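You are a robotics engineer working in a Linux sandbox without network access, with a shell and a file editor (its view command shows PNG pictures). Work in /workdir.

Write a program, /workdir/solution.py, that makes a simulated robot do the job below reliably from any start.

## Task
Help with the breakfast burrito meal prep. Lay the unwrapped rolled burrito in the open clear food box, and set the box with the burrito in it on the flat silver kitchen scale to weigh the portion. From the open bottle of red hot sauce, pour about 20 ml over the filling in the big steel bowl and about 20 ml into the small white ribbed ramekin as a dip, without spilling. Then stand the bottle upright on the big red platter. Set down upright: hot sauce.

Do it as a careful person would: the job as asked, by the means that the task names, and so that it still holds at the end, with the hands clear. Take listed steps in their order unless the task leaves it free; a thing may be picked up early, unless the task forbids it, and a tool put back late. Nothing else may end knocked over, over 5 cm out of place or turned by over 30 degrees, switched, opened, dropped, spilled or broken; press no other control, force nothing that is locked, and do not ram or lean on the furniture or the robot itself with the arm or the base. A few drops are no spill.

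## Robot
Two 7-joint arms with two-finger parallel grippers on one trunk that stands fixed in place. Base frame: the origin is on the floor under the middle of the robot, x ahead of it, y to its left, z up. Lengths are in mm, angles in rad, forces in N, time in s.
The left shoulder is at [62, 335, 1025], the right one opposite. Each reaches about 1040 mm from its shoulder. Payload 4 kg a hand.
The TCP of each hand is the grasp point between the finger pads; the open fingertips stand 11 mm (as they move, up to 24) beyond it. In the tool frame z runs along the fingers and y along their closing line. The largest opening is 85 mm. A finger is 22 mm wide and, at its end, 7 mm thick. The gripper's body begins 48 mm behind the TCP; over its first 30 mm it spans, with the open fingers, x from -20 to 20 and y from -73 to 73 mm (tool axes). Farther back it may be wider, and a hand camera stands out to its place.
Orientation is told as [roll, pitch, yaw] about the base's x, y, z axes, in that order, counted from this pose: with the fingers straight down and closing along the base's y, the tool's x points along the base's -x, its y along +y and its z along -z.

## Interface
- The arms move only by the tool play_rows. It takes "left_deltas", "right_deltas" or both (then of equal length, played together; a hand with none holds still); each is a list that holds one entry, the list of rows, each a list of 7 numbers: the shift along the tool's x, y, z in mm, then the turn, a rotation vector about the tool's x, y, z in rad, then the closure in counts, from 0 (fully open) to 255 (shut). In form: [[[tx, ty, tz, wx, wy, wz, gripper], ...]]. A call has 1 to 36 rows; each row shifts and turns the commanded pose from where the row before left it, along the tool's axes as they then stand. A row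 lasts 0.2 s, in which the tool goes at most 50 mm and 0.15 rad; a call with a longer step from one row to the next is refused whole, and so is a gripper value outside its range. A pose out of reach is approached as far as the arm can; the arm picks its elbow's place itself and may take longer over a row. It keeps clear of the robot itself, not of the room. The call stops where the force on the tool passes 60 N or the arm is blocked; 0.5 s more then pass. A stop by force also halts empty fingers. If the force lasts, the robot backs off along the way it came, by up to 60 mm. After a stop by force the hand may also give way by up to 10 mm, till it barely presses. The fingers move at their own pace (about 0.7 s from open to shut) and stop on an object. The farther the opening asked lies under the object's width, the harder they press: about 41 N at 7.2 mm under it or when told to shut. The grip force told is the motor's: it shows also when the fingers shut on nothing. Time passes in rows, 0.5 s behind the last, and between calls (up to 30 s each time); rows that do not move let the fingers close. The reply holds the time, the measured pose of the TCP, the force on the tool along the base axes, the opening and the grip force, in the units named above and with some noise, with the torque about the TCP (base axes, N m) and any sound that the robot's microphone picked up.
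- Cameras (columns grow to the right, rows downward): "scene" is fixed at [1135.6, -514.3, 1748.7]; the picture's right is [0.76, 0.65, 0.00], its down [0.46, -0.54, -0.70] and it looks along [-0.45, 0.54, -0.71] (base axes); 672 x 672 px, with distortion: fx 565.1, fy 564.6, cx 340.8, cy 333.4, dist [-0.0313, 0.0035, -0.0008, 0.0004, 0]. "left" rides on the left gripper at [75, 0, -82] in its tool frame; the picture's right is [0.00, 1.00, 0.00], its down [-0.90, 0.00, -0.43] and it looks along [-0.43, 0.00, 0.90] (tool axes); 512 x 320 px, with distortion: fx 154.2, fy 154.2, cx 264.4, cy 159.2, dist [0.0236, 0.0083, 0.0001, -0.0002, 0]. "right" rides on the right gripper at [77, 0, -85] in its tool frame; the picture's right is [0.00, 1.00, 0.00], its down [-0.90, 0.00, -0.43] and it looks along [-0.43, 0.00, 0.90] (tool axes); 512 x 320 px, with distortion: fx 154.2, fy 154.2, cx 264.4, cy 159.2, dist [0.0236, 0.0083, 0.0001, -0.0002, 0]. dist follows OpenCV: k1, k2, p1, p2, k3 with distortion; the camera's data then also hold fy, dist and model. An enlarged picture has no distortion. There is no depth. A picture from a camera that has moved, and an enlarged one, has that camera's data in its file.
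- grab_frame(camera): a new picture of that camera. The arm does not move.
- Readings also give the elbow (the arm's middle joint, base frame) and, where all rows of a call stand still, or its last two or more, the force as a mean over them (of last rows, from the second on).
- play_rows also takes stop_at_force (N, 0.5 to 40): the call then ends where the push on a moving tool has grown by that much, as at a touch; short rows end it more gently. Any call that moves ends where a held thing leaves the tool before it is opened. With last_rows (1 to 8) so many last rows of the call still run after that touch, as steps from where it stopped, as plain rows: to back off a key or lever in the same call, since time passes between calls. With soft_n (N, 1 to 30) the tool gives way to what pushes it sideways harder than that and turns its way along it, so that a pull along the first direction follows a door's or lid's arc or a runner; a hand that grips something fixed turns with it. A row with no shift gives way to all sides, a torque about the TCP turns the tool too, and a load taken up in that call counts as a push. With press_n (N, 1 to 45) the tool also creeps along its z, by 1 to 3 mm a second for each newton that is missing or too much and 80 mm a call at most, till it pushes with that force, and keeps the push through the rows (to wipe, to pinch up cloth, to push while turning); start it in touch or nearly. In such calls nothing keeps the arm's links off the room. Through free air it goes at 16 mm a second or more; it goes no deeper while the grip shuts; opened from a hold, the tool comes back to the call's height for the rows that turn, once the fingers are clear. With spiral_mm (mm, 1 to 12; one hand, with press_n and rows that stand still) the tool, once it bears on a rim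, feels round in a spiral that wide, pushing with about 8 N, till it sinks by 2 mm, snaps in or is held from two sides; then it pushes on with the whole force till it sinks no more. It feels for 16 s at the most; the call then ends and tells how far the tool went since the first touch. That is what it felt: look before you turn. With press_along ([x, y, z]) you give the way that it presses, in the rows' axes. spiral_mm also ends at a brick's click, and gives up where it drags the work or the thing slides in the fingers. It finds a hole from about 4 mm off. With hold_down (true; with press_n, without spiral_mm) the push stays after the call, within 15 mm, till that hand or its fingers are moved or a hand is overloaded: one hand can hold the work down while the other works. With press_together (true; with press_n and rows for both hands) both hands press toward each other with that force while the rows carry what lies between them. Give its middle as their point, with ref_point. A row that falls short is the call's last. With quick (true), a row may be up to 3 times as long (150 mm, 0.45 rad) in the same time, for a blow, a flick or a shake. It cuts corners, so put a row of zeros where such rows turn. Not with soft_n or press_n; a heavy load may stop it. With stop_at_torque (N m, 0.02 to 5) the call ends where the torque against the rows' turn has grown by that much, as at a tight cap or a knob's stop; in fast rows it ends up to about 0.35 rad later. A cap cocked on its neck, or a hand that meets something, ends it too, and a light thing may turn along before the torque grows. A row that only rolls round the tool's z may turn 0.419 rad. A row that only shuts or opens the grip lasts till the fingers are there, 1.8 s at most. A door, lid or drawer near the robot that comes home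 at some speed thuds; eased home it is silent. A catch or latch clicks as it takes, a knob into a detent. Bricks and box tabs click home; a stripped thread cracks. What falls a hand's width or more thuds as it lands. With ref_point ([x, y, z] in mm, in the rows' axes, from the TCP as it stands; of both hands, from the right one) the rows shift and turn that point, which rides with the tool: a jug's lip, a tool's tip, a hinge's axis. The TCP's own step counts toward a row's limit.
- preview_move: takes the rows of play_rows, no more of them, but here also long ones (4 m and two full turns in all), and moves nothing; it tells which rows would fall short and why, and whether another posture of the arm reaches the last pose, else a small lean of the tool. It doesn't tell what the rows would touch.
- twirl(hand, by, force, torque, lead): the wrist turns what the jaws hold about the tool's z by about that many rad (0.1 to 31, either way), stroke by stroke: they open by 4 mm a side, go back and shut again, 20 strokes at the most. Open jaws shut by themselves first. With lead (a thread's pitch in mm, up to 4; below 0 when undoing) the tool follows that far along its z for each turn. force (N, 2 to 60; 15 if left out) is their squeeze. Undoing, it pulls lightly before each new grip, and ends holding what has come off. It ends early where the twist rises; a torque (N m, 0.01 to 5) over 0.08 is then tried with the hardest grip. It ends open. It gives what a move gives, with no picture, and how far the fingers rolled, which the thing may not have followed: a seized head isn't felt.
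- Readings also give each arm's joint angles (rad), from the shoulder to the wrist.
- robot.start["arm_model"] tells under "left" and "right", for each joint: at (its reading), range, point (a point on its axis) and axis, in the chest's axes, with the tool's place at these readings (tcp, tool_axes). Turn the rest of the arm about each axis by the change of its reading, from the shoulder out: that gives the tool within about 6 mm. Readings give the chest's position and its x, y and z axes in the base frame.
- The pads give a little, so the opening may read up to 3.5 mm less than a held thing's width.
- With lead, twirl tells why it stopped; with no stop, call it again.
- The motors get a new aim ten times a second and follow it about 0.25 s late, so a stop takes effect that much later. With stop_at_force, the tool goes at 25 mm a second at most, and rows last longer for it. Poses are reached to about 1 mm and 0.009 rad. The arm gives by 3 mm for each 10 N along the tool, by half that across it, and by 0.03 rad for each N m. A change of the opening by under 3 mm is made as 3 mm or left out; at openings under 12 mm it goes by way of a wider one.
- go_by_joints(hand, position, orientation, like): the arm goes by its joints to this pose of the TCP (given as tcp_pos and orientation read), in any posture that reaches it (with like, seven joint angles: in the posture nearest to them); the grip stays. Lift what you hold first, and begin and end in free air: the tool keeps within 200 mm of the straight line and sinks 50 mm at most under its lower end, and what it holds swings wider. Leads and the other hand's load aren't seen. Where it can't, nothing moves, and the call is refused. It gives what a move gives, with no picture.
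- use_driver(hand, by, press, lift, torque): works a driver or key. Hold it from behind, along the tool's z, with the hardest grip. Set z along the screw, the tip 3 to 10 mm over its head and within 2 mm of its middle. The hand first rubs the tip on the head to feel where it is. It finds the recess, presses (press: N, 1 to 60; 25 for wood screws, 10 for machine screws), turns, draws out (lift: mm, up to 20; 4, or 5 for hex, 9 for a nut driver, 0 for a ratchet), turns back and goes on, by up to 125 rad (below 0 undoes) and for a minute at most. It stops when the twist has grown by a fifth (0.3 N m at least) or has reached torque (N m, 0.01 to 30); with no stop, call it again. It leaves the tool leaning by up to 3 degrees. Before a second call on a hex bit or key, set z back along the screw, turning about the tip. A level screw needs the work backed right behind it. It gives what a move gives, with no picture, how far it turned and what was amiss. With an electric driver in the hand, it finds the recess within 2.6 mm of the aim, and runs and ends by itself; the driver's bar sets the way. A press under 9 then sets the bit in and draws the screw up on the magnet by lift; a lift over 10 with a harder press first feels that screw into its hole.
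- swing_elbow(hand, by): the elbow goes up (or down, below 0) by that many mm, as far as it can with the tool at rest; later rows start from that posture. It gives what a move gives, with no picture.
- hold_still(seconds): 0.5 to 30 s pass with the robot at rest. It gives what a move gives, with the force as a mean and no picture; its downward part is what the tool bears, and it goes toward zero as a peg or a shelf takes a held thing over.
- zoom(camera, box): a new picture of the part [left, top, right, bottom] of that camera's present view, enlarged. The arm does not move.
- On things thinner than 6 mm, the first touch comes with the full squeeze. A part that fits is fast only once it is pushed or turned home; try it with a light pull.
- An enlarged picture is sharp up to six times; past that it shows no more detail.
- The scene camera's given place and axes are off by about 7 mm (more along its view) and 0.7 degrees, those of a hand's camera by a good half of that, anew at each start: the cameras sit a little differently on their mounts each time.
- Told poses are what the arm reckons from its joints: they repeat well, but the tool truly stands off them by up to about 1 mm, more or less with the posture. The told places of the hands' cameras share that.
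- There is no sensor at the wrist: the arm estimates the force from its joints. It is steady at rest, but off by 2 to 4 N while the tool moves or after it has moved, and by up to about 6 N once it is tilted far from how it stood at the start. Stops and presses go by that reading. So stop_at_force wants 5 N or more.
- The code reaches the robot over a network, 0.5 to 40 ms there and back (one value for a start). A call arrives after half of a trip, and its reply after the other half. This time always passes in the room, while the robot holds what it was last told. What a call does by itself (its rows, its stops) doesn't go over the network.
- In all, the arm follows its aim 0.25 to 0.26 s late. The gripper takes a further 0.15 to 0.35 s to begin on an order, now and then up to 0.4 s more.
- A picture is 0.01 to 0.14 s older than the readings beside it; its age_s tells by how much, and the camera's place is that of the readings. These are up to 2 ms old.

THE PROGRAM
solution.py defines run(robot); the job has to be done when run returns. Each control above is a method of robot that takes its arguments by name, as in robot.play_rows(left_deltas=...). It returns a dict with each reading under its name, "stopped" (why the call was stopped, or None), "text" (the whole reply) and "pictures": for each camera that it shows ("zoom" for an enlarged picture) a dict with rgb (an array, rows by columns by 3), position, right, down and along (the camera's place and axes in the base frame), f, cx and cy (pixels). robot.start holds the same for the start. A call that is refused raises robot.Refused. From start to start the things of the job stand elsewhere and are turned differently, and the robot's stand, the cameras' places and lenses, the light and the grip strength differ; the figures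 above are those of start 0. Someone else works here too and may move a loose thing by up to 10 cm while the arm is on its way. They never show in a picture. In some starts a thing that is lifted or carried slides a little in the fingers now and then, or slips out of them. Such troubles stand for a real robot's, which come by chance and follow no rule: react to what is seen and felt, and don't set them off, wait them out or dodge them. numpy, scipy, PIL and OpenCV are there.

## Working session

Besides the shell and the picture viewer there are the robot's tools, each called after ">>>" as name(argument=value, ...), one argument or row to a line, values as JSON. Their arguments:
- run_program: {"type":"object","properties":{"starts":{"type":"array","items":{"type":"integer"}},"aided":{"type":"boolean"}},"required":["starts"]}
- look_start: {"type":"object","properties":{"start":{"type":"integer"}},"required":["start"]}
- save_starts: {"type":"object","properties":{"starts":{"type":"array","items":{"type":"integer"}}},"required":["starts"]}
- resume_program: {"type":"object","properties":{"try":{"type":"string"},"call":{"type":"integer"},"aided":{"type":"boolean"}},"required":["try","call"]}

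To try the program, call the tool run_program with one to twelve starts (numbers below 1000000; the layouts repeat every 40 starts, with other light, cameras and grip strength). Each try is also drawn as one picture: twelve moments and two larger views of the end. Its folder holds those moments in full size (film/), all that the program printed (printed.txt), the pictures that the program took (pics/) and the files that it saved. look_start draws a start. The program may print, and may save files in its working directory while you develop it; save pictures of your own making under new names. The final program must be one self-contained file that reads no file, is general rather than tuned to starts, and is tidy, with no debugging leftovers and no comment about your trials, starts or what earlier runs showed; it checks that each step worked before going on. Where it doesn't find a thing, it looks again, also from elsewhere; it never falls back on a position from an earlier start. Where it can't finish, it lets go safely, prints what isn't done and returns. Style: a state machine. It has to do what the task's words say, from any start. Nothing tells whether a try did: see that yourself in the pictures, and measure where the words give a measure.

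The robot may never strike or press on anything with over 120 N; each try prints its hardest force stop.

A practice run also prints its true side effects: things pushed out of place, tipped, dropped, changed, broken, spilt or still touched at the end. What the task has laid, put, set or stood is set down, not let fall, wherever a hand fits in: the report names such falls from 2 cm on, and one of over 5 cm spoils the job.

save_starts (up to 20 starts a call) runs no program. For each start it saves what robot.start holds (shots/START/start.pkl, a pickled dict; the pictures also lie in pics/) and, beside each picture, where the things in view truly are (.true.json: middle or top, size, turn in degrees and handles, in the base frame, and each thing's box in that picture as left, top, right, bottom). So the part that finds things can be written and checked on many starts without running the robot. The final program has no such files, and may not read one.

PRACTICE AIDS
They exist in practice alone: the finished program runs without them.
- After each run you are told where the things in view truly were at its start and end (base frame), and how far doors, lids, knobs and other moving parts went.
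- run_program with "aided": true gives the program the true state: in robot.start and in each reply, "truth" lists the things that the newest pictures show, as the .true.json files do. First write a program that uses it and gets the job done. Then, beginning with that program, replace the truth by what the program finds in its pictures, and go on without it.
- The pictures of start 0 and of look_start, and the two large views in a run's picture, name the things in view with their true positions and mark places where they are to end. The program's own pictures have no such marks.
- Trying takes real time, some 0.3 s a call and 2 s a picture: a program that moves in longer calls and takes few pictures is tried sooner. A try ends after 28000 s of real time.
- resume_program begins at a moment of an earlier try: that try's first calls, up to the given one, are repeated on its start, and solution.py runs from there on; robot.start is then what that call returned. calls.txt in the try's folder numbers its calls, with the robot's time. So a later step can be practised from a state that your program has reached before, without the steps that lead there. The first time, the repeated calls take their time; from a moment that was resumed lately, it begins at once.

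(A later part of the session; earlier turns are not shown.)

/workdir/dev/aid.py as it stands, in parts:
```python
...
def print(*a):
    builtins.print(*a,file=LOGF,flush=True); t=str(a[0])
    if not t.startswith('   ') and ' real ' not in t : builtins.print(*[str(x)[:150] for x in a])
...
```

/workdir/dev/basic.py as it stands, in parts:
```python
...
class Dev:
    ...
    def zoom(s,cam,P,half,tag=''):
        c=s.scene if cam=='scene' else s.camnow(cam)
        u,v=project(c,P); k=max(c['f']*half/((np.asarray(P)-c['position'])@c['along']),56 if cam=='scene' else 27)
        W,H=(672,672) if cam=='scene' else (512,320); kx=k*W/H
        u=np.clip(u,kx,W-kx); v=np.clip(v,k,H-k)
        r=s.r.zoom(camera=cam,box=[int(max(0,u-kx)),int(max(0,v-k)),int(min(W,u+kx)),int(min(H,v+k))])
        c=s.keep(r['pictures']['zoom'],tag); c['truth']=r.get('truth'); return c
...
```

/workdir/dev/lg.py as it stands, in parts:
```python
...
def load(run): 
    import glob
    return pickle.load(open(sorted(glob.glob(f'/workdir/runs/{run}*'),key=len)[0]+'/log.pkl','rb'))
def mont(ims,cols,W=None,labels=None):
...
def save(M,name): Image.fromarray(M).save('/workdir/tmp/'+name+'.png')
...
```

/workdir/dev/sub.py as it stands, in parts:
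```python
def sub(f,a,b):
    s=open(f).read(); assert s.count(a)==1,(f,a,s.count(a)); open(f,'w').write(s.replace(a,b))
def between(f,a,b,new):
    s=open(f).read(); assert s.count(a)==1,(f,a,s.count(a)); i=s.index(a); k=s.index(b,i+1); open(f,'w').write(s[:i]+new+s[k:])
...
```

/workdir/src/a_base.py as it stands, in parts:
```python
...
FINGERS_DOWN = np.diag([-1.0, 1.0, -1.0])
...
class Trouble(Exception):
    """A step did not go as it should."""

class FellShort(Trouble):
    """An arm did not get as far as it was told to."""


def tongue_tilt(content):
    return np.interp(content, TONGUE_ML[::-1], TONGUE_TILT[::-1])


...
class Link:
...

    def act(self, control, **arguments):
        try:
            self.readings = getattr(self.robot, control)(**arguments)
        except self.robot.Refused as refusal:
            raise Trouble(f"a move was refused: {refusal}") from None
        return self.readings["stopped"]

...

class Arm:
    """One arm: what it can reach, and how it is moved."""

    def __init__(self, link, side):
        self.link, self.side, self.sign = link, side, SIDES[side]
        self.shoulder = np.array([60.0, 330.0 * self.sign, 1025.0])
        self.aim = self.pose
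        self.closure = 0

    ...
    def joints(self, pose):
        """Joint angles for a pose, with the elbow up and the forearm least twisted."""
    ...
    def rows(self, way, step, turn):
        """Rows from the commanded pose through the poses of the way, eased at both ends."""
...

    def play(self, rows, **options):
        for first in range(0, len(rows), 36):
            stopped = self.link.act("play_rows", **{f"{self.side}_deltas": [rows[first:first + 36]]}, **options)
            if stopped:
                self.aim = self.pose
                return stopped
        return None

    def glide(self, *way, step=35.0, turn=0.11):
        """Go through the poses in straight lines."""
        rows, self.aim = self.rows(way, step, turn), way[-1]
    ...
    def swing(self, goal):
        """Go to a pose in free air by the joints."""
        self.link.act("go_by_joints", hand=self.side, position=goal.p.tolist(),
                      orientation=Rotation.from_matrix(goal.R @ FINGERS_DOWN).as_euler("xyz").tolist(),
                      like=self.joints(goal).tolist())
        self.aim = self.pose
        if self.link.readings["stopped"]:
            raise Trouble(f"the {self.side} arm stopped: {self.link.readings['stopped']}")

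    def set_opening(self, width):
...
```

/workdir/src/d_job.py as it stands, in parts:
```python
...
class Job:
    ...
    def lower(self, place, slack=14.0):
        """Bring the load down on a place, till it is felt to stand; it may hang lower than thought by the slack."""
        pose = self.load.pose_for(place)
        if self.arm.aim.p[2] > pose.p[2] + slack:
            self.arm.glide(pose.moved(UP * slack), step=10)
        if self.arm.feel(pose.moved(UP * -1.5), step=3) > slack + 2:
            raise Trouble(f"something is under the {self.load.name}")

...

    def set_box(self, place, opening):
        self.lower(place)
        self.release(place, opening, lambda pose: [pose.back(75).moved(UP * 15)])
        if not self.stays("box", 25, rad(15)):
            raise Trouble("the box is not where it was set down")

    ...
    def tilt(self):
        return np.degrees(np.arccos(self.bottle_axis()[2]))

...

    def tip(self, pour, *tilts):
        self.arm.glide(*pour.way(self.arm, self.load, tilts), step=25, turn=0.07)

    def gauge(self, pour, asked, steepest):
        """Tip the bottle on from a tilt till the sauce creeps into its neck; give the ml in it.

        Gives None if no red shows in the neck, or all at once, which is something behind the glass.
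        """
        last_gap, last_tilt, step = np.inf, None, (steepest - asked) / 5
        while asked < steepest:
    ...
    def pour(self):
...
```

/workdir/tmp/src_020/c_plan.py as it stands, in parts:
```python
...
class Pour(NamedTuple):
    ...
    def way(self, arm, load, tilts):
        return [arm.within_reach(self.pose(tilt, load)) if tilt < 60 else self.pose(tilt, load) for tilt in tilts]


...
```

```bash
cd /workdir; cat src/c_plan.py
```

```text
# -------------------------------------------------------------------- planning

BOX_OPENING, LOADED_OPENING, BURRITO_OPENING = 40.0, 28.0, 72.0
BOTTLE_PITCH, BOTTLE_GRIP = rad(15), 80.0
SAG = 0.11      # how far a held thing may hang down, for each mm from the grip
FOOTPRINTS = {  # upright posts that cover a thing: along its length, radius, height
    "platter": [(0, 205, PLATTER_RIM - COUNTER)],
    "bowl": [(0, BOWL_RADIUS + 3, BOWL_RIM - COUNTER)]
    + [(r, 18, spoon_height(r) - COUNTER) for r in np.linspace(120, SPOON_REACH - 15, 5)],
    "scale": [(x, 102, PAN - COUNTER + 3) for x in (-35, 35)],
    "ramekin": [(0, RAMEKIN_RADIUS, RAMEKIN_HEIGHT)],
    "burrito": [(x, 26, BURRITO_HEIGHT + 2) for x in (-28, 0, 28)],
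    "bottle": [(0, BOTTLE_RADIUS, BOTTLE_HEIGHT)],
    "box": [(x, 49, BOX_HEIGHT) for x in (-38, 0, 38)],
}


def hand_balls(opening):
    fingers = [[0, side * (opening / 2 + y), z, radius]
               for side in (1, -1) for y, z, radius in ((4, 10, 11), (10, -20, 15))]
    return np.vstack([HAND_BALLS, fingers])


class Load(NamedTuple):
    """A thing in the hand: the grasp, and the place from which it was taken."""
    name: str
    grasp: Pose
    source: Place

    def pose_for(self, place):
        return self.grasp.carrying(self.source, place)

    def point(self, height):
        """A point over the thing's foot, in tool axes."""
        return self.grasp.local(self.source.p + UP * height)

    def balls(self, opening):
        """Balls in tool axes that stand for the hand and the thing."""
        if self.name == "bottle":
            centres = np.outer((20, 50, 80, 110, 145, 170), UP)
            radii = np.where(centres[:, 2] < 115, BOTTLE_RADIUS, COLLAR_RADIUS + 2)
        else:
            centres = oblong(BOX_RIM if self.name == "box" else BURRITO_SIZE, 15, 30)[0]
            centres[:, 2] -= SAG * flat_distance(self.source.at(centres).T, self.grasp.p)
            radii = np.zeros(len(centres))
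        return np.vstack([hand_balls(opening), np.c_[self.grasp.local(self.source.at(centres)), radii]])

    def slid(self, rise):
        """The load once it has slid up between the pads by that much."""
        return self._replace(grasp=self.grasp.moved(-rise * UP))


UPRIGHT_BOTTLE = Load("bottle", Pose(UP * BOTTLE_GRIP, tool_axes(0, BOTTLE_PITCH)), Place(np.zeros(3)))


class Layout(dict):
    """The last seen place of each thing that stands somewhere."""

    def settled(self, name, place):
        """The place, at the height of what the thing would stand on there."""
        z = COUNTER
        if name in ("box", "burrito", "bottle"):
            for base, radius, top in (("platter", 180, PLATTER_FLOOR), ("scale", 90, PAN)):
                if base in self and flat_distance(place.p, self[base].p) < radius:
                    z = top
        return Place(at_height(place.p, z), place.yaw)

    def is_free(self, name, points):
        """Whether a thing that has not been handled yet could be at each of the points."""
        earlier = () if name == "burrito" else NAMES[:NAMES.index(name)]
        others = Layout({other: self[other] for other in earlier if other in self})
        free = np.ones(points.shape[:-1], bool)
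        for x, y, radius, _ in others.posts()[1:]:
            free &= np.hypot(points[..., 0] - x, points[..., 1] - y) > radius + (20 if radius > 50 else 0)
        return free

    def boxed(self):
        """Whether the burrito lies in the box."""
        box = self["box"]
        along, across, _ = np.abs((self["burrito"].p - box.p) @ about(UP, box.yaw))
        return along < 35 and across < 22 and abs(wrap(self["burrito"].yaw - box.yaw, np.pi)) < rad(30)

    def pan(self):
        return at_height(self["scale"].at([PAN_OFFSET, 0, 0]), PAN)

    def posts(self, without=(), floor=COUNTER):
        """What is in the way, as rows of x, y, radius and top."""
        posts = [[0, 0, 1e5, floor]]
        for name, place in self.items():
            if name not in without:
                posts += [[*place.at([x, 0, 0])[:2], radius, place.p[2] + height]
                          for x, radius, height in FOOTPRINTS[name]]
        return np.array(posts)

    def with_(self, **places):
        return Layout({**self, **places})


def clearance(pose, balls, posts):
    centres = pose.at(balls[:, :3])[:, None]
    beside = np.maximum(0, np.linalg.norm(centres[..., :2] - posts[:, :2], axis=-1) - posts[:, 2])
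    return (np.hypot(beside, np.maximum(0, centres[..., 2] - posts[:, 3])) - balls[:, 3:]).min()


def hardship(arm, poses, balls, posts):
    """The cost of poses by how near they come to the arm's limits and to other things."""
    total = 0.0
    for pose in poses:
        total += arm.strain(pose)
        gap = clearance(pose, balls, posts) if total < np.inf else 0
        if gap <= 0:
            return np.inf
        total += 3 * max(0, 1 - gap / 22) ** 2
    return total


def cheapest(options, what):
    """Of (cost, option) pairs, the option of least cost."""
    cost, option = min(options, key=itemgetter(0), default=(np.inf, None))
    if cost == np.inf:
        raise Trouble(f"found no way to {what}")
    return option


def route(arm, goal, balls, posts, margin):
    """The lowest way up, across and down to the goal that stays clear by the margin."""
    start = arm.aim
    for z in np.arange(max(start.p[2], goal.p[2]), 1400, 8):
        a, b = (arm.within_reach(Pose(at_height(pose.p, z), pose.R)) for pose in (start, goal))
        if all(clearance(a.toward(b, part), balls, posts) >= margin for part in np.linspace(0, 1, 25)):
            return [a, b, goal]
    raise Trouble("found no free way")


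def look_pose(arm, point, swerve=0.0):
    """A pose whose camera looks steeply down on the point, past the fingers."""
    azimuth = arm.azimuth_of(point) + swerve
    axes = tool_axes(azimuth, rad(48))
    camera = at_height(point, max(point[2] + 270, 1250)) - 130 * heading(azimuth)
    return arm.within_reach(Pose(camera - axes @ CAMERA_MOUNT, axes))


def overview_pose(arm, point):
    """A pose whose camera looks straight down from high over the point."""
    axes = tool_axes(arm.azimuth_of(point), rad(60))
    return arm.within_reach(Pose(at_height(point, COUNTER + 490) - axes @ CAMERA_MOUNT, axes))


def rest_pose(arm):
    azimuth = arm.sign * rad(55)
    return Pose(at_height(arm.shoulder + 400 * heading(azimuth), 1230), tool_axes(azimuth, rad(65)))


def box_pinches(box, walls, pitches):
    """Poses that pinch the middle of a wall at the rim, leaning with the wall."""
    for wall, way, pitch in product(walls, (1, -1), pitches):
        outward = box.yaw + wall * np.pi / 2
        axes = about(heading(outward + np.pi / 2), BOX_DRAFT) @ tool_axes(outward + way * np.pi / 2, rad(pitch))
        height = BOX_HEIGHT + np.interp(pitch, (50, 65), (-4, 2))
        yield pitch, Pose(box.p + heading(outward) * (BOX_RIM[wall % 2] / 2 - 4) + UP * height, axes)


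def burrito_grasps(burrito):
    for way, pitch in product((0, np.pi), (72, 65, 58)):
        yield pitch, Pose(burrito.p + UP * 33, tool_axes(burrito.yaw + way, rad(pitch)))


def laying_poses(grasp, box):
    """The poses that hold the burrito as deep in the box as leaves the fingers room to open."""
    depth = np.interp(np.degrees(np.arcsin(-grasp.R[2, 2])), (58, 72), (9, 11.5))
    for way in (0, np.pi):
        turn = about(UP, box.yaw + way - bearing(grasp.R[:, 2]))
        yield Pose(box.p + UP * (BOX_HEIGHT - depth), turn @ grasp.R)


def plan_box_pinch(arm, layout, loaded):
    posts = layout.posts(without=("box", "burrito") if loaded else ("box",))
    walls, pitches = ((1, 3), (78, 70, 62, 54)) if loaded else (range(4), (70, 60, 50, 42, 35))
    for pitch, pinch in box_pinches(layout["box"], walls, pitches):
        cost = hardship(arm, [pinch, pinch.moved(UP * 30)], hand_balls(BOX_OPENING), posts)
        yield cost + ((pitches[0] - pitch) / 25) ** 2, pinch


def plan_burrito_grasp(arm, layout):
    posts = layout.posts(without=("burrito", "platter"))
    for pitch, grasp in burrito_grasps(layout["burrito"]):
        cost = hardship(arm, [grasp], hand_balls(BURRITO_OPENING), posts) + ((72 - pitch) / 12) ** 2
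        yield cost + min(arm.strain(pose) for pose in laying_poses(grasp, layout["box"])), grasp


def plan_stage(arm, layout, load):
    """Places for the box on the platter, from which the burrito is best laid into it."""
    middle, burrito = at_height(layout["platter"].p, PLATTER_FLOOR), layout["burrito"]
    floor = oblong(BOX_FLOOR, 14, 20)[0]
    posts = layout.posts(without=("platter",))
    balls = load.balls(BOX_OPENING)
    away = bearing(middle - burrito.p)
    for distance, aside, yaw in product((20, 45, 70), (-0.7, 0, 0.7), rad(np.arange(0, 360, 15))):
        place = Place(middle + distance * heading(away + aside), yaw)
        overhang = np.linalg.norm(place.at(floor) - middle, axis=1).max() - PLATTER_FLAT
        pose = load.pose_for(place)
        cost = hardship(arm, [pose.moved(UP * 36)], balls, posts) if overhang < 0 else np.inf
        if cost < np.inf:
            cost += min(option[0] for option in plan_burrito_grasp(arm, layout.with_(box=place)))
            cost += 0.5 * wrap(bearing(pose.R[:, 2]) - arm.azimuth_of(middle)) ** 2
            yield cost + max(0, 1 + overhang / 30) ** 2, place


def plan_weighing(arm, layout, load):
    posts = layout.posts(without=("scale",))
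    for quarter in range(4):
        place = Place(layout.pan(), layout["scale"].yaw + quarter * np.pi / 2)
        pose = load.pose_for(place)
        cost = hardship(arm, [pose], hand_balls(LOADED_OPENING), posts)
        yield cost + 0.5 * wrap(bearing(pose.R[:, 2]) - arm.azimuth_of(place.p)) ** 2, place


def plan_bottle_grasp(arm, layout, foot):
    """Level grasps of the bottle at that place, with room to come in and to lift."""
    posts = layout.posts(without=("bottle",))
    for swerve in rad(np.arange(-90, 91, 10)):
        grasp = Pose(foot + UP * BOTTLE_GRIP, tool_axes(arm.azimuth_of(foot) + swerve, BOTTLE_PITCH))
        cost = hardship(arm, [grasp, grasp.back(40), grasp.back(75)], hand_balls(FULL_OPENING), posts)
        cost += hardship(arm, [grasp.moved(UP * rise) for rise in (30, 60)], hand_balls(2 * BOTTLE_RADIUS), posts)
        yield cost + 2 * swerve ** 2, grasp


class Pour(NamedTuple):
    """A way to tip the bottle so that its mouth comes down over a spot."""
    spot: np.ndarray
    azimuth: float      # of the fingers while the bottle is upright
    aside: float        # from that azimuth to the direction in which the bottle tips

    def pose(self, tilt, load):
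        tilt, ahead = rad(tilt), self.azimuth + self.aside
        axes = about(heading(ahead + np.pi / 2), tilt) @ tool_axes(self.azimuth, BOTTLE_PITCH)
        short = 8 + (BOTTLE_HEIGHT - BOTTLE_GRIP) * (1 - np.sin(min(tilt, np.pi / 2)))
        rise = (BOTTLE_HEIGHT - 25) * max(0, np.cos(tilt))
        return Pose(self.spot - short * heading(ahead) + rise * UP - axes @ load.point(BOTTLE_HEIGHT), axes)

    def way(self, arm, load, tilts):
        return [arm.within_reach(self.pose(tilt, load)) if tilt < 60 else self.pose(tilt, load) for tilt in tilts]


def pour_spots(layout, vessel):
    """Points over the vessel for the bottle's mouth, as (cost, point)."""
    place = layout[vessel]
    if vessel == "ramekin":
        return [(rise / 40, place.p + UP * (100 + rise)) for rise in (0, 20, 40, 70)]
    spots = [(radius, place.yaw + off) for radius in (50, 75) for off in rad(np.arange(45, 316, 22.5))]
    return [(rise / 40 + radius / 100, at_height(place.p + radius * heading(angle), BOWL_RIM + 65 + rise))
            for radius, angle in spots for rise in (0, 15, 35) if radius * abs(wrap(angle - place.yaw)) > 55]


def plan_pour(arm, layout, vessel, load=UPRIGHT_BOTTLE):
    balls = load.balls(2 * BOTTLE_RADIUS)
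    posts = layout.posts(without=("bottle",), floor=COUNTER + 25)
    for (cost, spot), swerve, aside in product(pour_spots(layout, vessel), (-25, -10, 5, 20), (-75, -62, 62, 75)):
        pour = Pour(spot, arm.azimuth_of(spot) + rad(swerve) * np.sign(aside), rad(aside))
        cost += hardship(arm, pour.way(arm, load, (97, 85)), balls, posts)
        if cost < np.inf:
            cost += hardship(arm, pour.way(arm, load, (65, 35, 0)), balls, posts) / 4
            yield cost + (swerve / 40) ** 2 + (75 - abs(aside)) / 30, pour
```

```bash
cd /workdir/dev; python - <<'E'
from lg import *
import glob,json
r='/workdir/runs/029_start3260/'
fs=[r+'film/02_68s.png',r+'film/03_91s.png',r+'film/04_109s.png']+sorted(glob.glob(r+'pics/*zoom.png'))[4:10]
ims=[np.array(Image.open(f).convert('RGB')) for f in fs]
save(mont(ims,3,500,[f.split('/')[-1] for f in fs]),'m')
for f in fs[3:]:
    j=json.load(open(f[:-3]+'json')); print(f[-12:],{k:j[k] for k in j if k in('position','time')})
E
```

```text
027_zoom.png {'position': [822.7, 375.2, 1252.4]}
031_zoom.png {'position': [833.0, 391.0, 1145.9]}
047_zoom.png {'position': [595.1, 80.1, 1252.4]}
051_zoom.png {'position': [506.3, 22.0, 1252.6]}
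054_zoom.png {'position': [558.7, 111.3, 1252.0]}
058_zoom.png {'position': [638.3, 106.6, 1167.4]}
```

View /workdir/tmp/m.png

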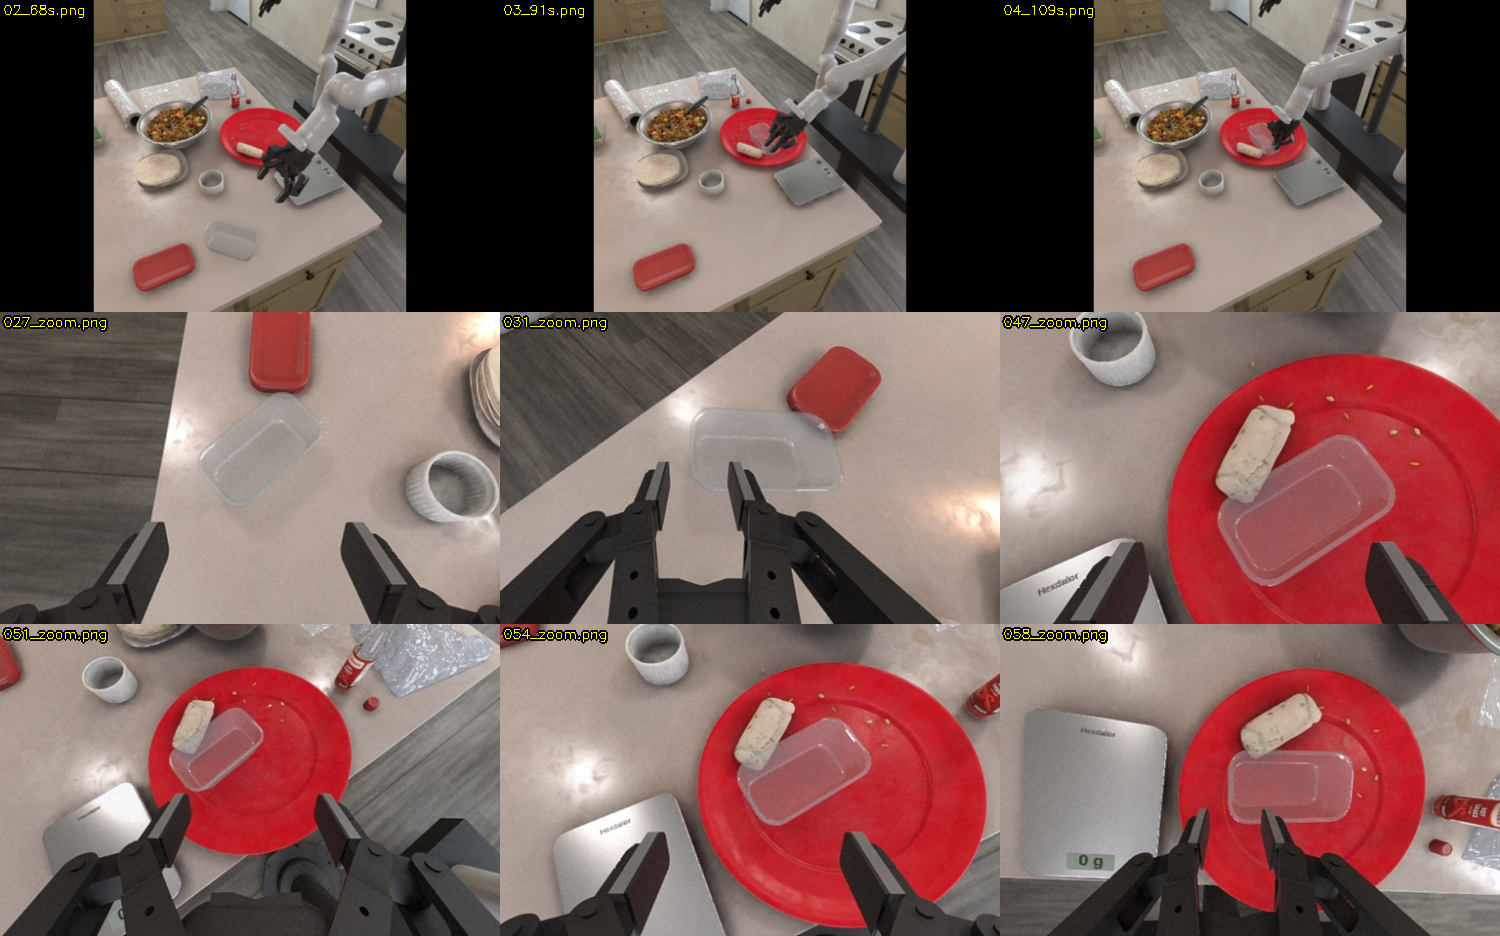

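```bash
cd /workdir; cat > solution.py <<'E'
def run(robot):
    print(robot.start['text'][:1500])
    r = robot.grab_frame(camera='left'); r = robot.grab_frame(camera='scene')
    print(robot.hold_still(seconds=0.5)['text'][:900])
E
```

```text
(no output)
```

>>> resume_program(
  try="029_start3260",
  call=31,
  aided=true,
)

```text
start 3260: the program ran to its end; ended at 88 s after 3 calls; force stops 0; side effects: food box is still touched; picture: runs/031_start3260/film.png
truly, at the start (base frame, mm): rolled burrito middle [716.0, 22.0, 932.0]; food box top [947.0, 372.0, 914.0], turned 136.0 degrees; food box middle [947.0, 372.0, 940.0], turned 136.0 degrees; kitchen scale pan top [598.0, 260.0, 928.0], turned -90.0 degrees; hot sauce bottle middle [628.0, -323.0, 1001.0], turned 177.0 degrees; steel mixing bowl middle [954.0, -207.0, 963.0], turned 180.0 degrees; ramekin middle [916.0, 120.0, 933.0], turned -94.0 degrees; red platter top [614.0, -69.0, 914.0], turned 180.0 degrees; kitchen scale tare button middle [494.0, 205.0, 929.0], slid to -0.0 (shut 0.0, open 2.0); kitchen scale middle [580.0, 260.0, 919.0], turned -90.0 degrees; red platter middle [614.0, -49.0, 922.0], turned 180.0 degrees; lid middle [550.0, -330.0, 919.0], turned 180.0 degrees
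truly, at the end (base frame, mm): rolled burrito middle [716.0, 22.0, 932.0]; food box top [572.0, -55.0, 919.0], turned 76.0 degrees; food box middle [572.0, -54.0, 945.0], turned 76.0 degrees; kitchen scale pan top [598.0, 260.0, 928.0], turned -90.0 degrees; hot sauce bottle middle [628.0, -323.0, 1001.0], turned 177.0 degrees; steel mixing bowl middle [954.0, -207.0, 963.0], turned 180.0 degrees; ramekin middle [916.0, 120.0, 933.0], turned -94.0 degrees; red platter top [614.0, -69.0, 914.0], turned 180.0 degrees; red platter middle [614.0, -49.0, 922.0], turned 180.0 degrees; kitchen scale tare button middle [494.0, 205.0, 929.0], slid to -0.0 (shut 0.0, open 2.0); kitchen scale middle [580.0, 260.0, 919.0], turned -90.0 degrees; lid middle [550.0, -330.0, 919.0], turned 180.0 degrees; serving spoon middle [915.0, -224.0, 1002.0], turned 24.0 degrees; island right drawer middle [730.0, 322.0, 752.0], slid to 0.0 (shut 0.0, open 360.0)
truly, parts that move: kitchen scale tare button slides from 0 (shut) to 2 (open) mm: -0 at the start, -0 to -0 on the way, -0 at the end; island right drawer slides from 0 (shut) to 360 (open) mm: 0 at the start, 0 to 0 on the way, 0 at the end; island middle top drawer slides from 0 (shut) to 360 (open) mm: 0 at the start, 0 to 0 on the way, 0 at the end
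time: 86.8
left_tcp_pos: [591.0, 24.9, 996.2]
left_orientation: [0.195, 0.838, 3.03]
left_contact_force: [0.1, 2.3, 14.5]
left_wrist_torque: [-0.18, 0.07, -0.12]
left_width: 6.8
left_gripper_force: 28.8
left_joint angles: [0.744, 0.377, 0.176, 1.957, 1.782, 0.115, -2.142]
left_elbow: [179.1, 228.0, 1416.0]
right_tcp_pos: [289.0, -657.6, 1231.7]
right_orientation: [0.004, 0.435, 2.183]
right_contact_force: [-0.1, 1.5, 0.0]
right_wrist_torque: [-0.24, -0.08, -0.09]
right_width: 85.3
right_gripper_force: 0.1
right_joint angles: [-0.365, -0.12, 0.501, 1.454, 0.098, 1.358, -0.082]
right_elbow: [14.0, -319.0, 1443.0]
left joints allow a turn about the tool's z of: [6.283, -1.047]
chest position: [-0.3, -0.0, 1024.9]
chest axes: [[1.0, 0.0, 0.0003], [0.0, 1.0, 0.0], [-0.0003, 0.0, 1.0]]
time: 87.9
left_tcp_pos: [591.2, 24.8, 996.2]
left_orientation: [0.195, 0.838, 3.03]
left_contact_force: [0.4, 2.3, 14.1]
left_mean force: [0.33, 2.31, 14.09]
left_wrist_torque: [-0.15, 0.04, -0.11]
left_width: 6.8
left_gripper_force: 28.5
left_joint angles: [0.744, 0.377, 0.175, 1.957, 1.784, 0.117, -2.143]
left_elbow: [179.0, 228.1, 1414.9]
right_tcp_pos: [289.0, -657.5, 1231.8]
right_orientation: [0.004, 0.436, 2.184]
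right_contact_force: [0.2, 1.7, 0.1]
right_mean force: [0.1, 1.62, 0.12]
right_wrist_torque: [-0.26, -0.03, -0.1]
right_width: 85.3
right_gripper_force: 0.1
right_joint angles: [-0.365, -0.12, 0.501, 1.456, 0.098, 1.358, -0.082]
right_elbow: [14.0, -319.0, 1443.0]
chest position: [-0.3, -0.0, 1024.9]
chest axes: [[1.0, 0.0, 0.0003], [0.0, 1.0, 0.0], [-0.0003, 0.0, 1.0]]
```

>>> resume_program(
  try="029_start3260",
  call=30,
  aided=true,
)

```text
start 3260: the program ran to its end; ended at 86 s after 3 calls; force stops 0; side effects: food box is still touched; picture: runs/032_start3260/film.png
truly, at the start (base frame, mm): rolled burrito middle [716.0, 22.0, 932.0]; food box top [947.0, 372.0, 914.0], turned 136.0 degrees; food box middle [947.0, 372.0, 940.0], turned 136.0 degrees; kitchen scale pan top [598.0, 260.0, 928.0], turned -90.0 degrees; hot sauce bottle middle [628.0, -323.0, 1001.0], turned 177.0 degrees; steel mixing bowl middle [954.0, -207.0, 963.0], turned 180.0 degrees; ramekin middle [916.0, 120.0, 933.0], turned -94.0 degrees; red platter top [614.0, -69.0, 914.0], turned 180.0 degrees; kitchen scale tare button middle [494.0, 205.0, 929.0], slid to -0.0 (shut 0.0, open 2.0); kitchen scale middle [580.0, 260.0, 919.0], turned -90.0 degrees; red platter middle [614.0, -49.0, 922.0], turned 180.0 degrees; lid middle [550.0, -330.0, 919.0], turned 180.0 degrees
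truly, at the end (base frame, mm): rolled burrito middle [716.0, 22.0, 932.0]; food box top [574.0, -53.0, 926.0], turned 76.0 degrees; food box middle [573.0, -53.0, 952.0], turned 76.0 degrees; kitchen scale pan top [598.0, 260.0, 928.0], turned -90.0 degrees; hot sauce bottle middle [628.0, -323.0, 1001.0], turned 177.0 degrees; steel mixing bowl middle [954.0, -207.0, 963.0], turned 180.0 degrees; ramekin middle [916.0, 120.0, 933.0], turned -94.0 degrees; red platter top [614.0, -69.0, 914.0], turned 180.0 degrees; red platter middle [614.0, -49.0, 922.0], turned 180.0 degrees; kitchen scale tare button middle [494.0, 205.0, 929.0], slid to -0.0 (shut 0.0, open 2.0); kitchen scale middle [580.0, 260.0, 919.0], turned -90.0 degrees; lid middle [550.0, -330.0, 919.0], turned 180.0 degrees; serving spoon middle [915.0, -224.0, 1002.0], turned 24.0 degrees; island right drawer middle [730.0, 322.0, 752.0], slid to 0.0 (shut 0.0, open 360.0)
truly, parts that move: kitchen scale tare button slides from 0 (shut) to 2 (open) mm: -0 at the start, -0 to -0 on the way, -0 at the end; island right drawer slides from 0 (shut) to 360 (open) mm: 0 at the start, 0 to 0 on the way, 0 at the end; island middle top drawer slides from 0 (shut) to 360 (open) mm: 0 at the start, 0 to 0 on the way, 0 at the end
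time: 85.0
left_tcp_pos: [590.3, 24.5, 1007.0]
left_orientation: [0.181, 0.824, 3.016]
left_contact_force: [1.1, -0.3, 0.0]
left_wrist_torque: [0.05, 0.06, 0.04]
left_width: 6.8
left_gripper_force: 28.7
left_joint angles: [0.703, 0.356, 0.12, 1.925, 1.279, 0.141, -1.621]
left_elbow: [176.1, 239.0, 1419.0]
right_tcp_pos: [289.3, -657.6, 1231.7]
right_orientation: [0.004, 0.436, 2.183]
right_contact_force: [0.0, 1.8, 0.0]
right_wrist_torque: [-0.26, -0.09, -0.09]
right_width: 85.3
right_gripper_force: 0.1
right_joint angles: [-0.365, -0.12, 0.501, 1.456, 0.098, 1.358, -0.082]
right_elbow: [14.0, -319.0, 1443.0]
left joints allow a turn about the tool's z of: [4.887, -4.014]
chest position: [0.0, -0.0, 1024.9]
chest axes: [[1.0, 0.0, 0.0], [0.0, 1.0, 0.0], [0.0, 0.0, 1.0]]
time: 86.1
left_tcp_pos: [590.5, 24.7, 1007.4]
left_orientation: [0.181, 0.824, 3.018]
left_contact_force: [1.3, -0.2, 0.2]
left_mean force: [1.38, -0.24, 0.26]
left_wrist_torque: [0.06, 0.08, 0.01]
left_width: 6.8
left_gripper_force: 28.4
left_joint angles: [0.702, 0.356, 0.119, 1.925, 1.278, 0.141, -1.62]
left_elbow: [176.1, 239.0, 1419.0]
right_tcp_pos: [289.4, -657.6, 1231.6]
right_orientation: [0.003, 0.435, 2.183]
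right_contact_force: [0.1, 1.6, 0.0]
right_mean force: [0.01, 1.66, 0.06]
right_wrist_torque: [-0.25, -0.09, -0.09]
right_width: 85.3
right_gripper_force: 0.0
right_joint angles: [-0.365, -0.12, 0.501, 1.456, 0.098, 1.358, -0.082]
right_elbow: [14.0, -319.0, 1443.0]
chest position: [0.0, -0.0, 1024.9]
chest axes: [[1.0, 0.0, 0.0], [0.0, 1.0, 0.0], [0.0, 0.0, 1.0]]
```

```bash
cd /workdir/dev; cat sub.py; cat ../build.sh; python - <<'E'
from sub import *
sub(B,'''class FellShort(Trouble):
    """An arm did not get as far as it was told to."""
''','''class FellShort(Trouble):
    """An arm did not get as far as it was told to."""


class Refusal(Trouble):
    """The robot refused a call or broke it off."""
''')
between(B,'    def act(self, control, **arguments):','class Arm:','''    def call(self, control, **arguments):
        try:
            return getattr(self.robot, control)(**arguments)
        except self.robot.Refused as refusal:
            with suppress(self.robot.Refused):      # an arm may have moved all the same
                self.readings = self.robot.hold_still(seconds=0.5)
            raise Refusal(f"{control} was refused: {refusal}") from None

    def act(self, control, **arguments):
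        self.readings = self.call(control, **arguments)
        return self.readings["stopped"]

    def wait(self, seconds):
        """Stay still, in short calls, so that little is lost if one is broken off."""
        for _ in range(int(np.ceil(seconds / 1.6))):
            with suppress(Refusal):
                self.act("hold_still", seconds=1.1)     # the robot adds 0.5 s

    def picture(self, camera, box=None):
        if box is None:
            return self.call("grab_frame", camera=camera)["pictures"][camera]
        return self.call("zoom", camera=camera, box=[int(edge) for edge in box])["pictures"]["zoom"]


''')
sub(B,'''    def play(self, rows, **options):
        for first in range(0, len(rows), 36):
            stopped = self.link.act("play_rows", **{f"{self.side}_deltas": [rows[first:first + 36]]}, **options)
            if stopped:
''','''    def play(self, rows, **options):
        """Play the rows; tell why they were stopped, if they were."""
        for first in range(0, len(rows), 36):
            try:
                stopped = self.link.act("play_rows", **{f"{self.side}_deltas": [rows[first:first + 36]]}, **options)
            except Refusal:
                self.aim = self.pose
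                raise
            if stopped:
''')
sub(B,'''        self.link.act("go_by_joints", hand=self.side, position=goal.p.tolist(),
                      orientation=Rotation.from_matrix(goal.R @ FINGERS_DOWN).as_euler("xyz").tolist(),
                      like=self.joints(goal).tolist())
        self.aim = self.pose
        if self.link.readings["stopped"]:
            raise Trouble(f"the {self.side} arm stopped: {self.link.readings['stopped']}")
''','''        orientation = Rotation.from_matrix(goal.R @ FINGERS_DOWN).as_euler("xyz")
        try:
            stopped = self.link.act("go_by_joints", hand=self.side, position=goal.p.tolist(),
                                    orientation=orientation.tolist(), like=self.joints(goal).tolist())
        finally:
            self.aim = self.pose
        if stopped:
            raise Trouble(f"the {self.side} arm stopped: {stopped}")
''')
sub(J,'''    def tip(self, pour, *tilts):
        self.arm.glide(*pour.way(self.arm, self.load, tilts), step=25, turn=0.07)
''','''    def tip(self, pour, *tilts):
        """Tip the bottle through the tilts; if the call is broken off, go on from where it got to."""
        try:
            self.arm.glide(*pour.way(self.arm, self.load, tilts), step=25, turn=0.07)
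        except Refusal:
            low, high = sorted((self.tilt(), tilts[-1]))
            rest = [tilt for tilt in tilts if low <= tilt <= high]
            self.arm.glide(*pour.way(self.arm, self.load, rest), step=25, turn=0.07)
''')
sub(J,'''    def set_box(self, place, opening):
        self.lower(place)
''','''    def set_box(self, place, opening):
        self.lower(place, slack=31)
''')
E
cd ..; ./build.sh; sed -n '/^class Link/,/^class Arm/p' solution.py; python -m pyflakes solution.py; awk 'length>120' solution.py; cat dev/w.py; cat dev/wd.py
```

```text
def sub(f,a,b):
    s=open(f).read(); assert s.count(a)==1,(f,a,s.count(a)); open(f,'w').write(s.replace(a,b))
def between(f,a,b,new):
    s=open(f).read(); assert s.count(a)==1,(f,a,s.count(a)); i=s.index(a); k=s.index(b,i+1); open(f,'w').write(s[:i]+new+s[k:])
V,P,J,B,H=['/workdir/'+x for x in ('src/b_vision.py','src/c_plan.py','src/d_job.py','src/a_base.py','dev/aid.py')]
#!/bin/sh
cd /workdir; cat src/a_base.py src/b_vision.py src/c_plan.py src/d_job.py "$@" > solution.py; python -c "exec(open('solution.py').read())" && wc -l solution.py
1569 solution.py
class Link:
    """The robot, with its latest readings."""

    def __init__(self, robot):
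        self.robot = robot
        self.readings = robot.start

    def call(self, control, **arguments):
        try:
            return getattr(self.robot, control)(**arguments)
        except self.robot.Refused as refusal:
            with suppress(self.robot.Refused):      # an arm may have moved all the same
                self.readings = self.robot.hold_still(seconds=0.5)
            raise Refusal(f"{control} was refused: {refusal}") from None

    def act(self, control, **arguments):
        self.readings = self.call(control, **arguments)
        return self.readings["stopped"]

    def wait(self, seconds):
        """Stay still, in short calls, so that little is lost if one is broken off."""
        for _ in range(int(np.ceil(seconds / 1.6))):
            with suppress(Refusal):
                self.act("hold_still", seconds=1.1)     # the robot adds 0.5 s

    def picture(self, camera, box=None):
        if box is None:
            return self.call("grab_frame", camera=camera)["pictures"][camera]
        return self.call("zoom", camera=camera, box=[int(edge) for edge in box])["pictures"]["zoom"]


class Arm:


# ===== weighing harness =====
def read_display(j,tag):
    j.link.wait(1); j.locate('scale'); s=j.layout['scale']
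    v=j.hand_view(s.at([[x,y,18] for x in(-110,-60) for y in(-45,45)])); x,y=np.meshgrid(np.arange(40,-40,-.5),np.arange(-64,-104,-.5))
    rgb,_=v.sample(s.at(np.stack([y,x,0*x+18],-1))); LOG.append(dict(tag='disp',rgb=rgb,what=tag))
def bottle_to(j,base):
    keepv=j.reached; j.reached=keepv|{'bowl','ramekin'}
    for k in range(4):
        try:
            j.take_bottle()
            foot=j.layout.pan() if isinstance(base,str) else base
            grasp=cheapest(plan_bottle_grasp(j.arm,j.layout,foot),'reach')
            place=Place(foot,bearing(grasp.R[:,2])-bearing(j.load.grasp.R[:,2])+j.load.source.yaw)
            j.carry(j.load.pose_for(place).moved(UP*40)); j.watch_bottle(); j.lower(place)
            j.release(Place(foot),FULL_OPENING,lambda pose:[pose.back(75),pose.back(75).moved(UP*110)]); break
        except Trouble as t: print('harness',t); j.let_go()
    j.reached=keepv
def ramekin_to(j,foot):
    for k in range(3):
        try:
            j.locate('ramekin'); j.use(j.arms[0]); a=j.arm; ram=j.layout['ramekin'].p; az=a.azimuth_of(ram)
            for pt in (55,48,42,36,30,25):
                R=tool_axes(az,rad(pt)); g=Pose(ram+heading(az+np.pi/2)*41+UP*35,R)
                if a.stretch(g.moved(UP*90))<715: break
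            a.set_opening(42); a.set_opening(42); j.travel(g.moved(UP*70)); a.glide(g,step=15); a.grip(0); a.glide(g.moved(UP*60),step=10)
            t=g.moved(foot-ram); a.glide(Pose(at_height(t.p,g.p[2]+60),R),step=20); a.feel(t.moved(-UP),step=4); a.grip(42); a.glide(t.moved(UP*90)); j.layout['ramekin']=Place(foot); return
        except Trouble as t: print('harness',t); a.grip(42); a.glide(a.aim.moved(UP*90))
_settled=Layout.settled
Layout.settled=lambda s,n,p:_settled(s,'box' if n=='ramekin' else n,p)
def run(robot):
    absorb(robot.start); JOB[0]=j=Job(robot)
    try:
        j.survey(); j.locate('scale'); j.locate('bottle'); home=j.layout['bottle'].p
        bottle_to(j,'scale'); read_display(j,'b0')
        j.reached={'boxed','weighed'}; j.inspect=lambda:State.FINISH; j.survey=lambda:State.CHOOSE; j.finish=lambda:print('reached',j.reached)
        j.run()
        bottle_to(j,'scale'); read_display(j,'b1'); bottle_to(j,at_height(j.layout['platter'].p,PLATTER_FLOOR))
        ramekin_to(j,j.layout.pan()); read_display(j,'r1')
    except Trouble as t: print('harness end',t)
    finally: pickle.dump(LOG,open('log.pkl','wb'))
from ev import *
ims=[];lab=[]
for r in runs(sys.argv[1]):
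    D={d['what']:d['rgb'] for d in pickle.load(open(r+'/log.pkl','rb')) if d['tag']=='disp'}
    for k in ('b0','b1','r1'): ims.append(np.vstack([np.zeros((18,160,3)),D.get(k,np.zeros((80,160,3)))])); lab.append(os.path.basename(r)[4:]+' '+k)
save(mont(ims,6,None,lab),'m')
python3.13: No module named pyflakes
```

```bash
cd /workdir; cat > dev/inj.py <<'E'


# ===== development harness: calls broken off by a wrapper =====
class Breaker:
    def __init__(s,r): s.r=r; s.rng=np.random.default_rng(int(abs(r.start['left_tcp_pos'][0])*10)); s.n=0
    def __getattr__(s,k): return getattr(s.r,k)
    def pouring(s):
        j=JOB[0]; return j is not None and j.load is not None and j.load.name=='bottle' and j.tilt()>80
    def play_rows(s,**a):
        k=[k for k in a if k.endswith('deltas')][0]; rows=a[k][0]
        if len(rows)>3 and s.n<9 and s.rng.random()<(0.5 if s.pouring() else 0.03):
            s.n+=1; m=int(s.rng.integers(1,len(rows))); r=s.r.play_rows(**{**a,k:[rows[:m]]})
            print('BREAK t%.1f after %d of %d'%(r['time'],m,len(rows)),'pouring' if s.pouring() else ''); raise s.r.Refused('broken off (wrapper)')
        return s.r.play_rows(**a)
    def hold_still(s,**a):
        r=s.r.hold_still(**a)
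        if a['seconds']>1 and s.rng.random()<0.15: print('BREAK hold'); raise s.r.Refused('broken off (wrapper)')
        return r
_run=run
def run(robot): _run(Breaker(robot))
E
./build.sh dev/aid.py dev/inj.py
```

```text
1696 solution.py
```

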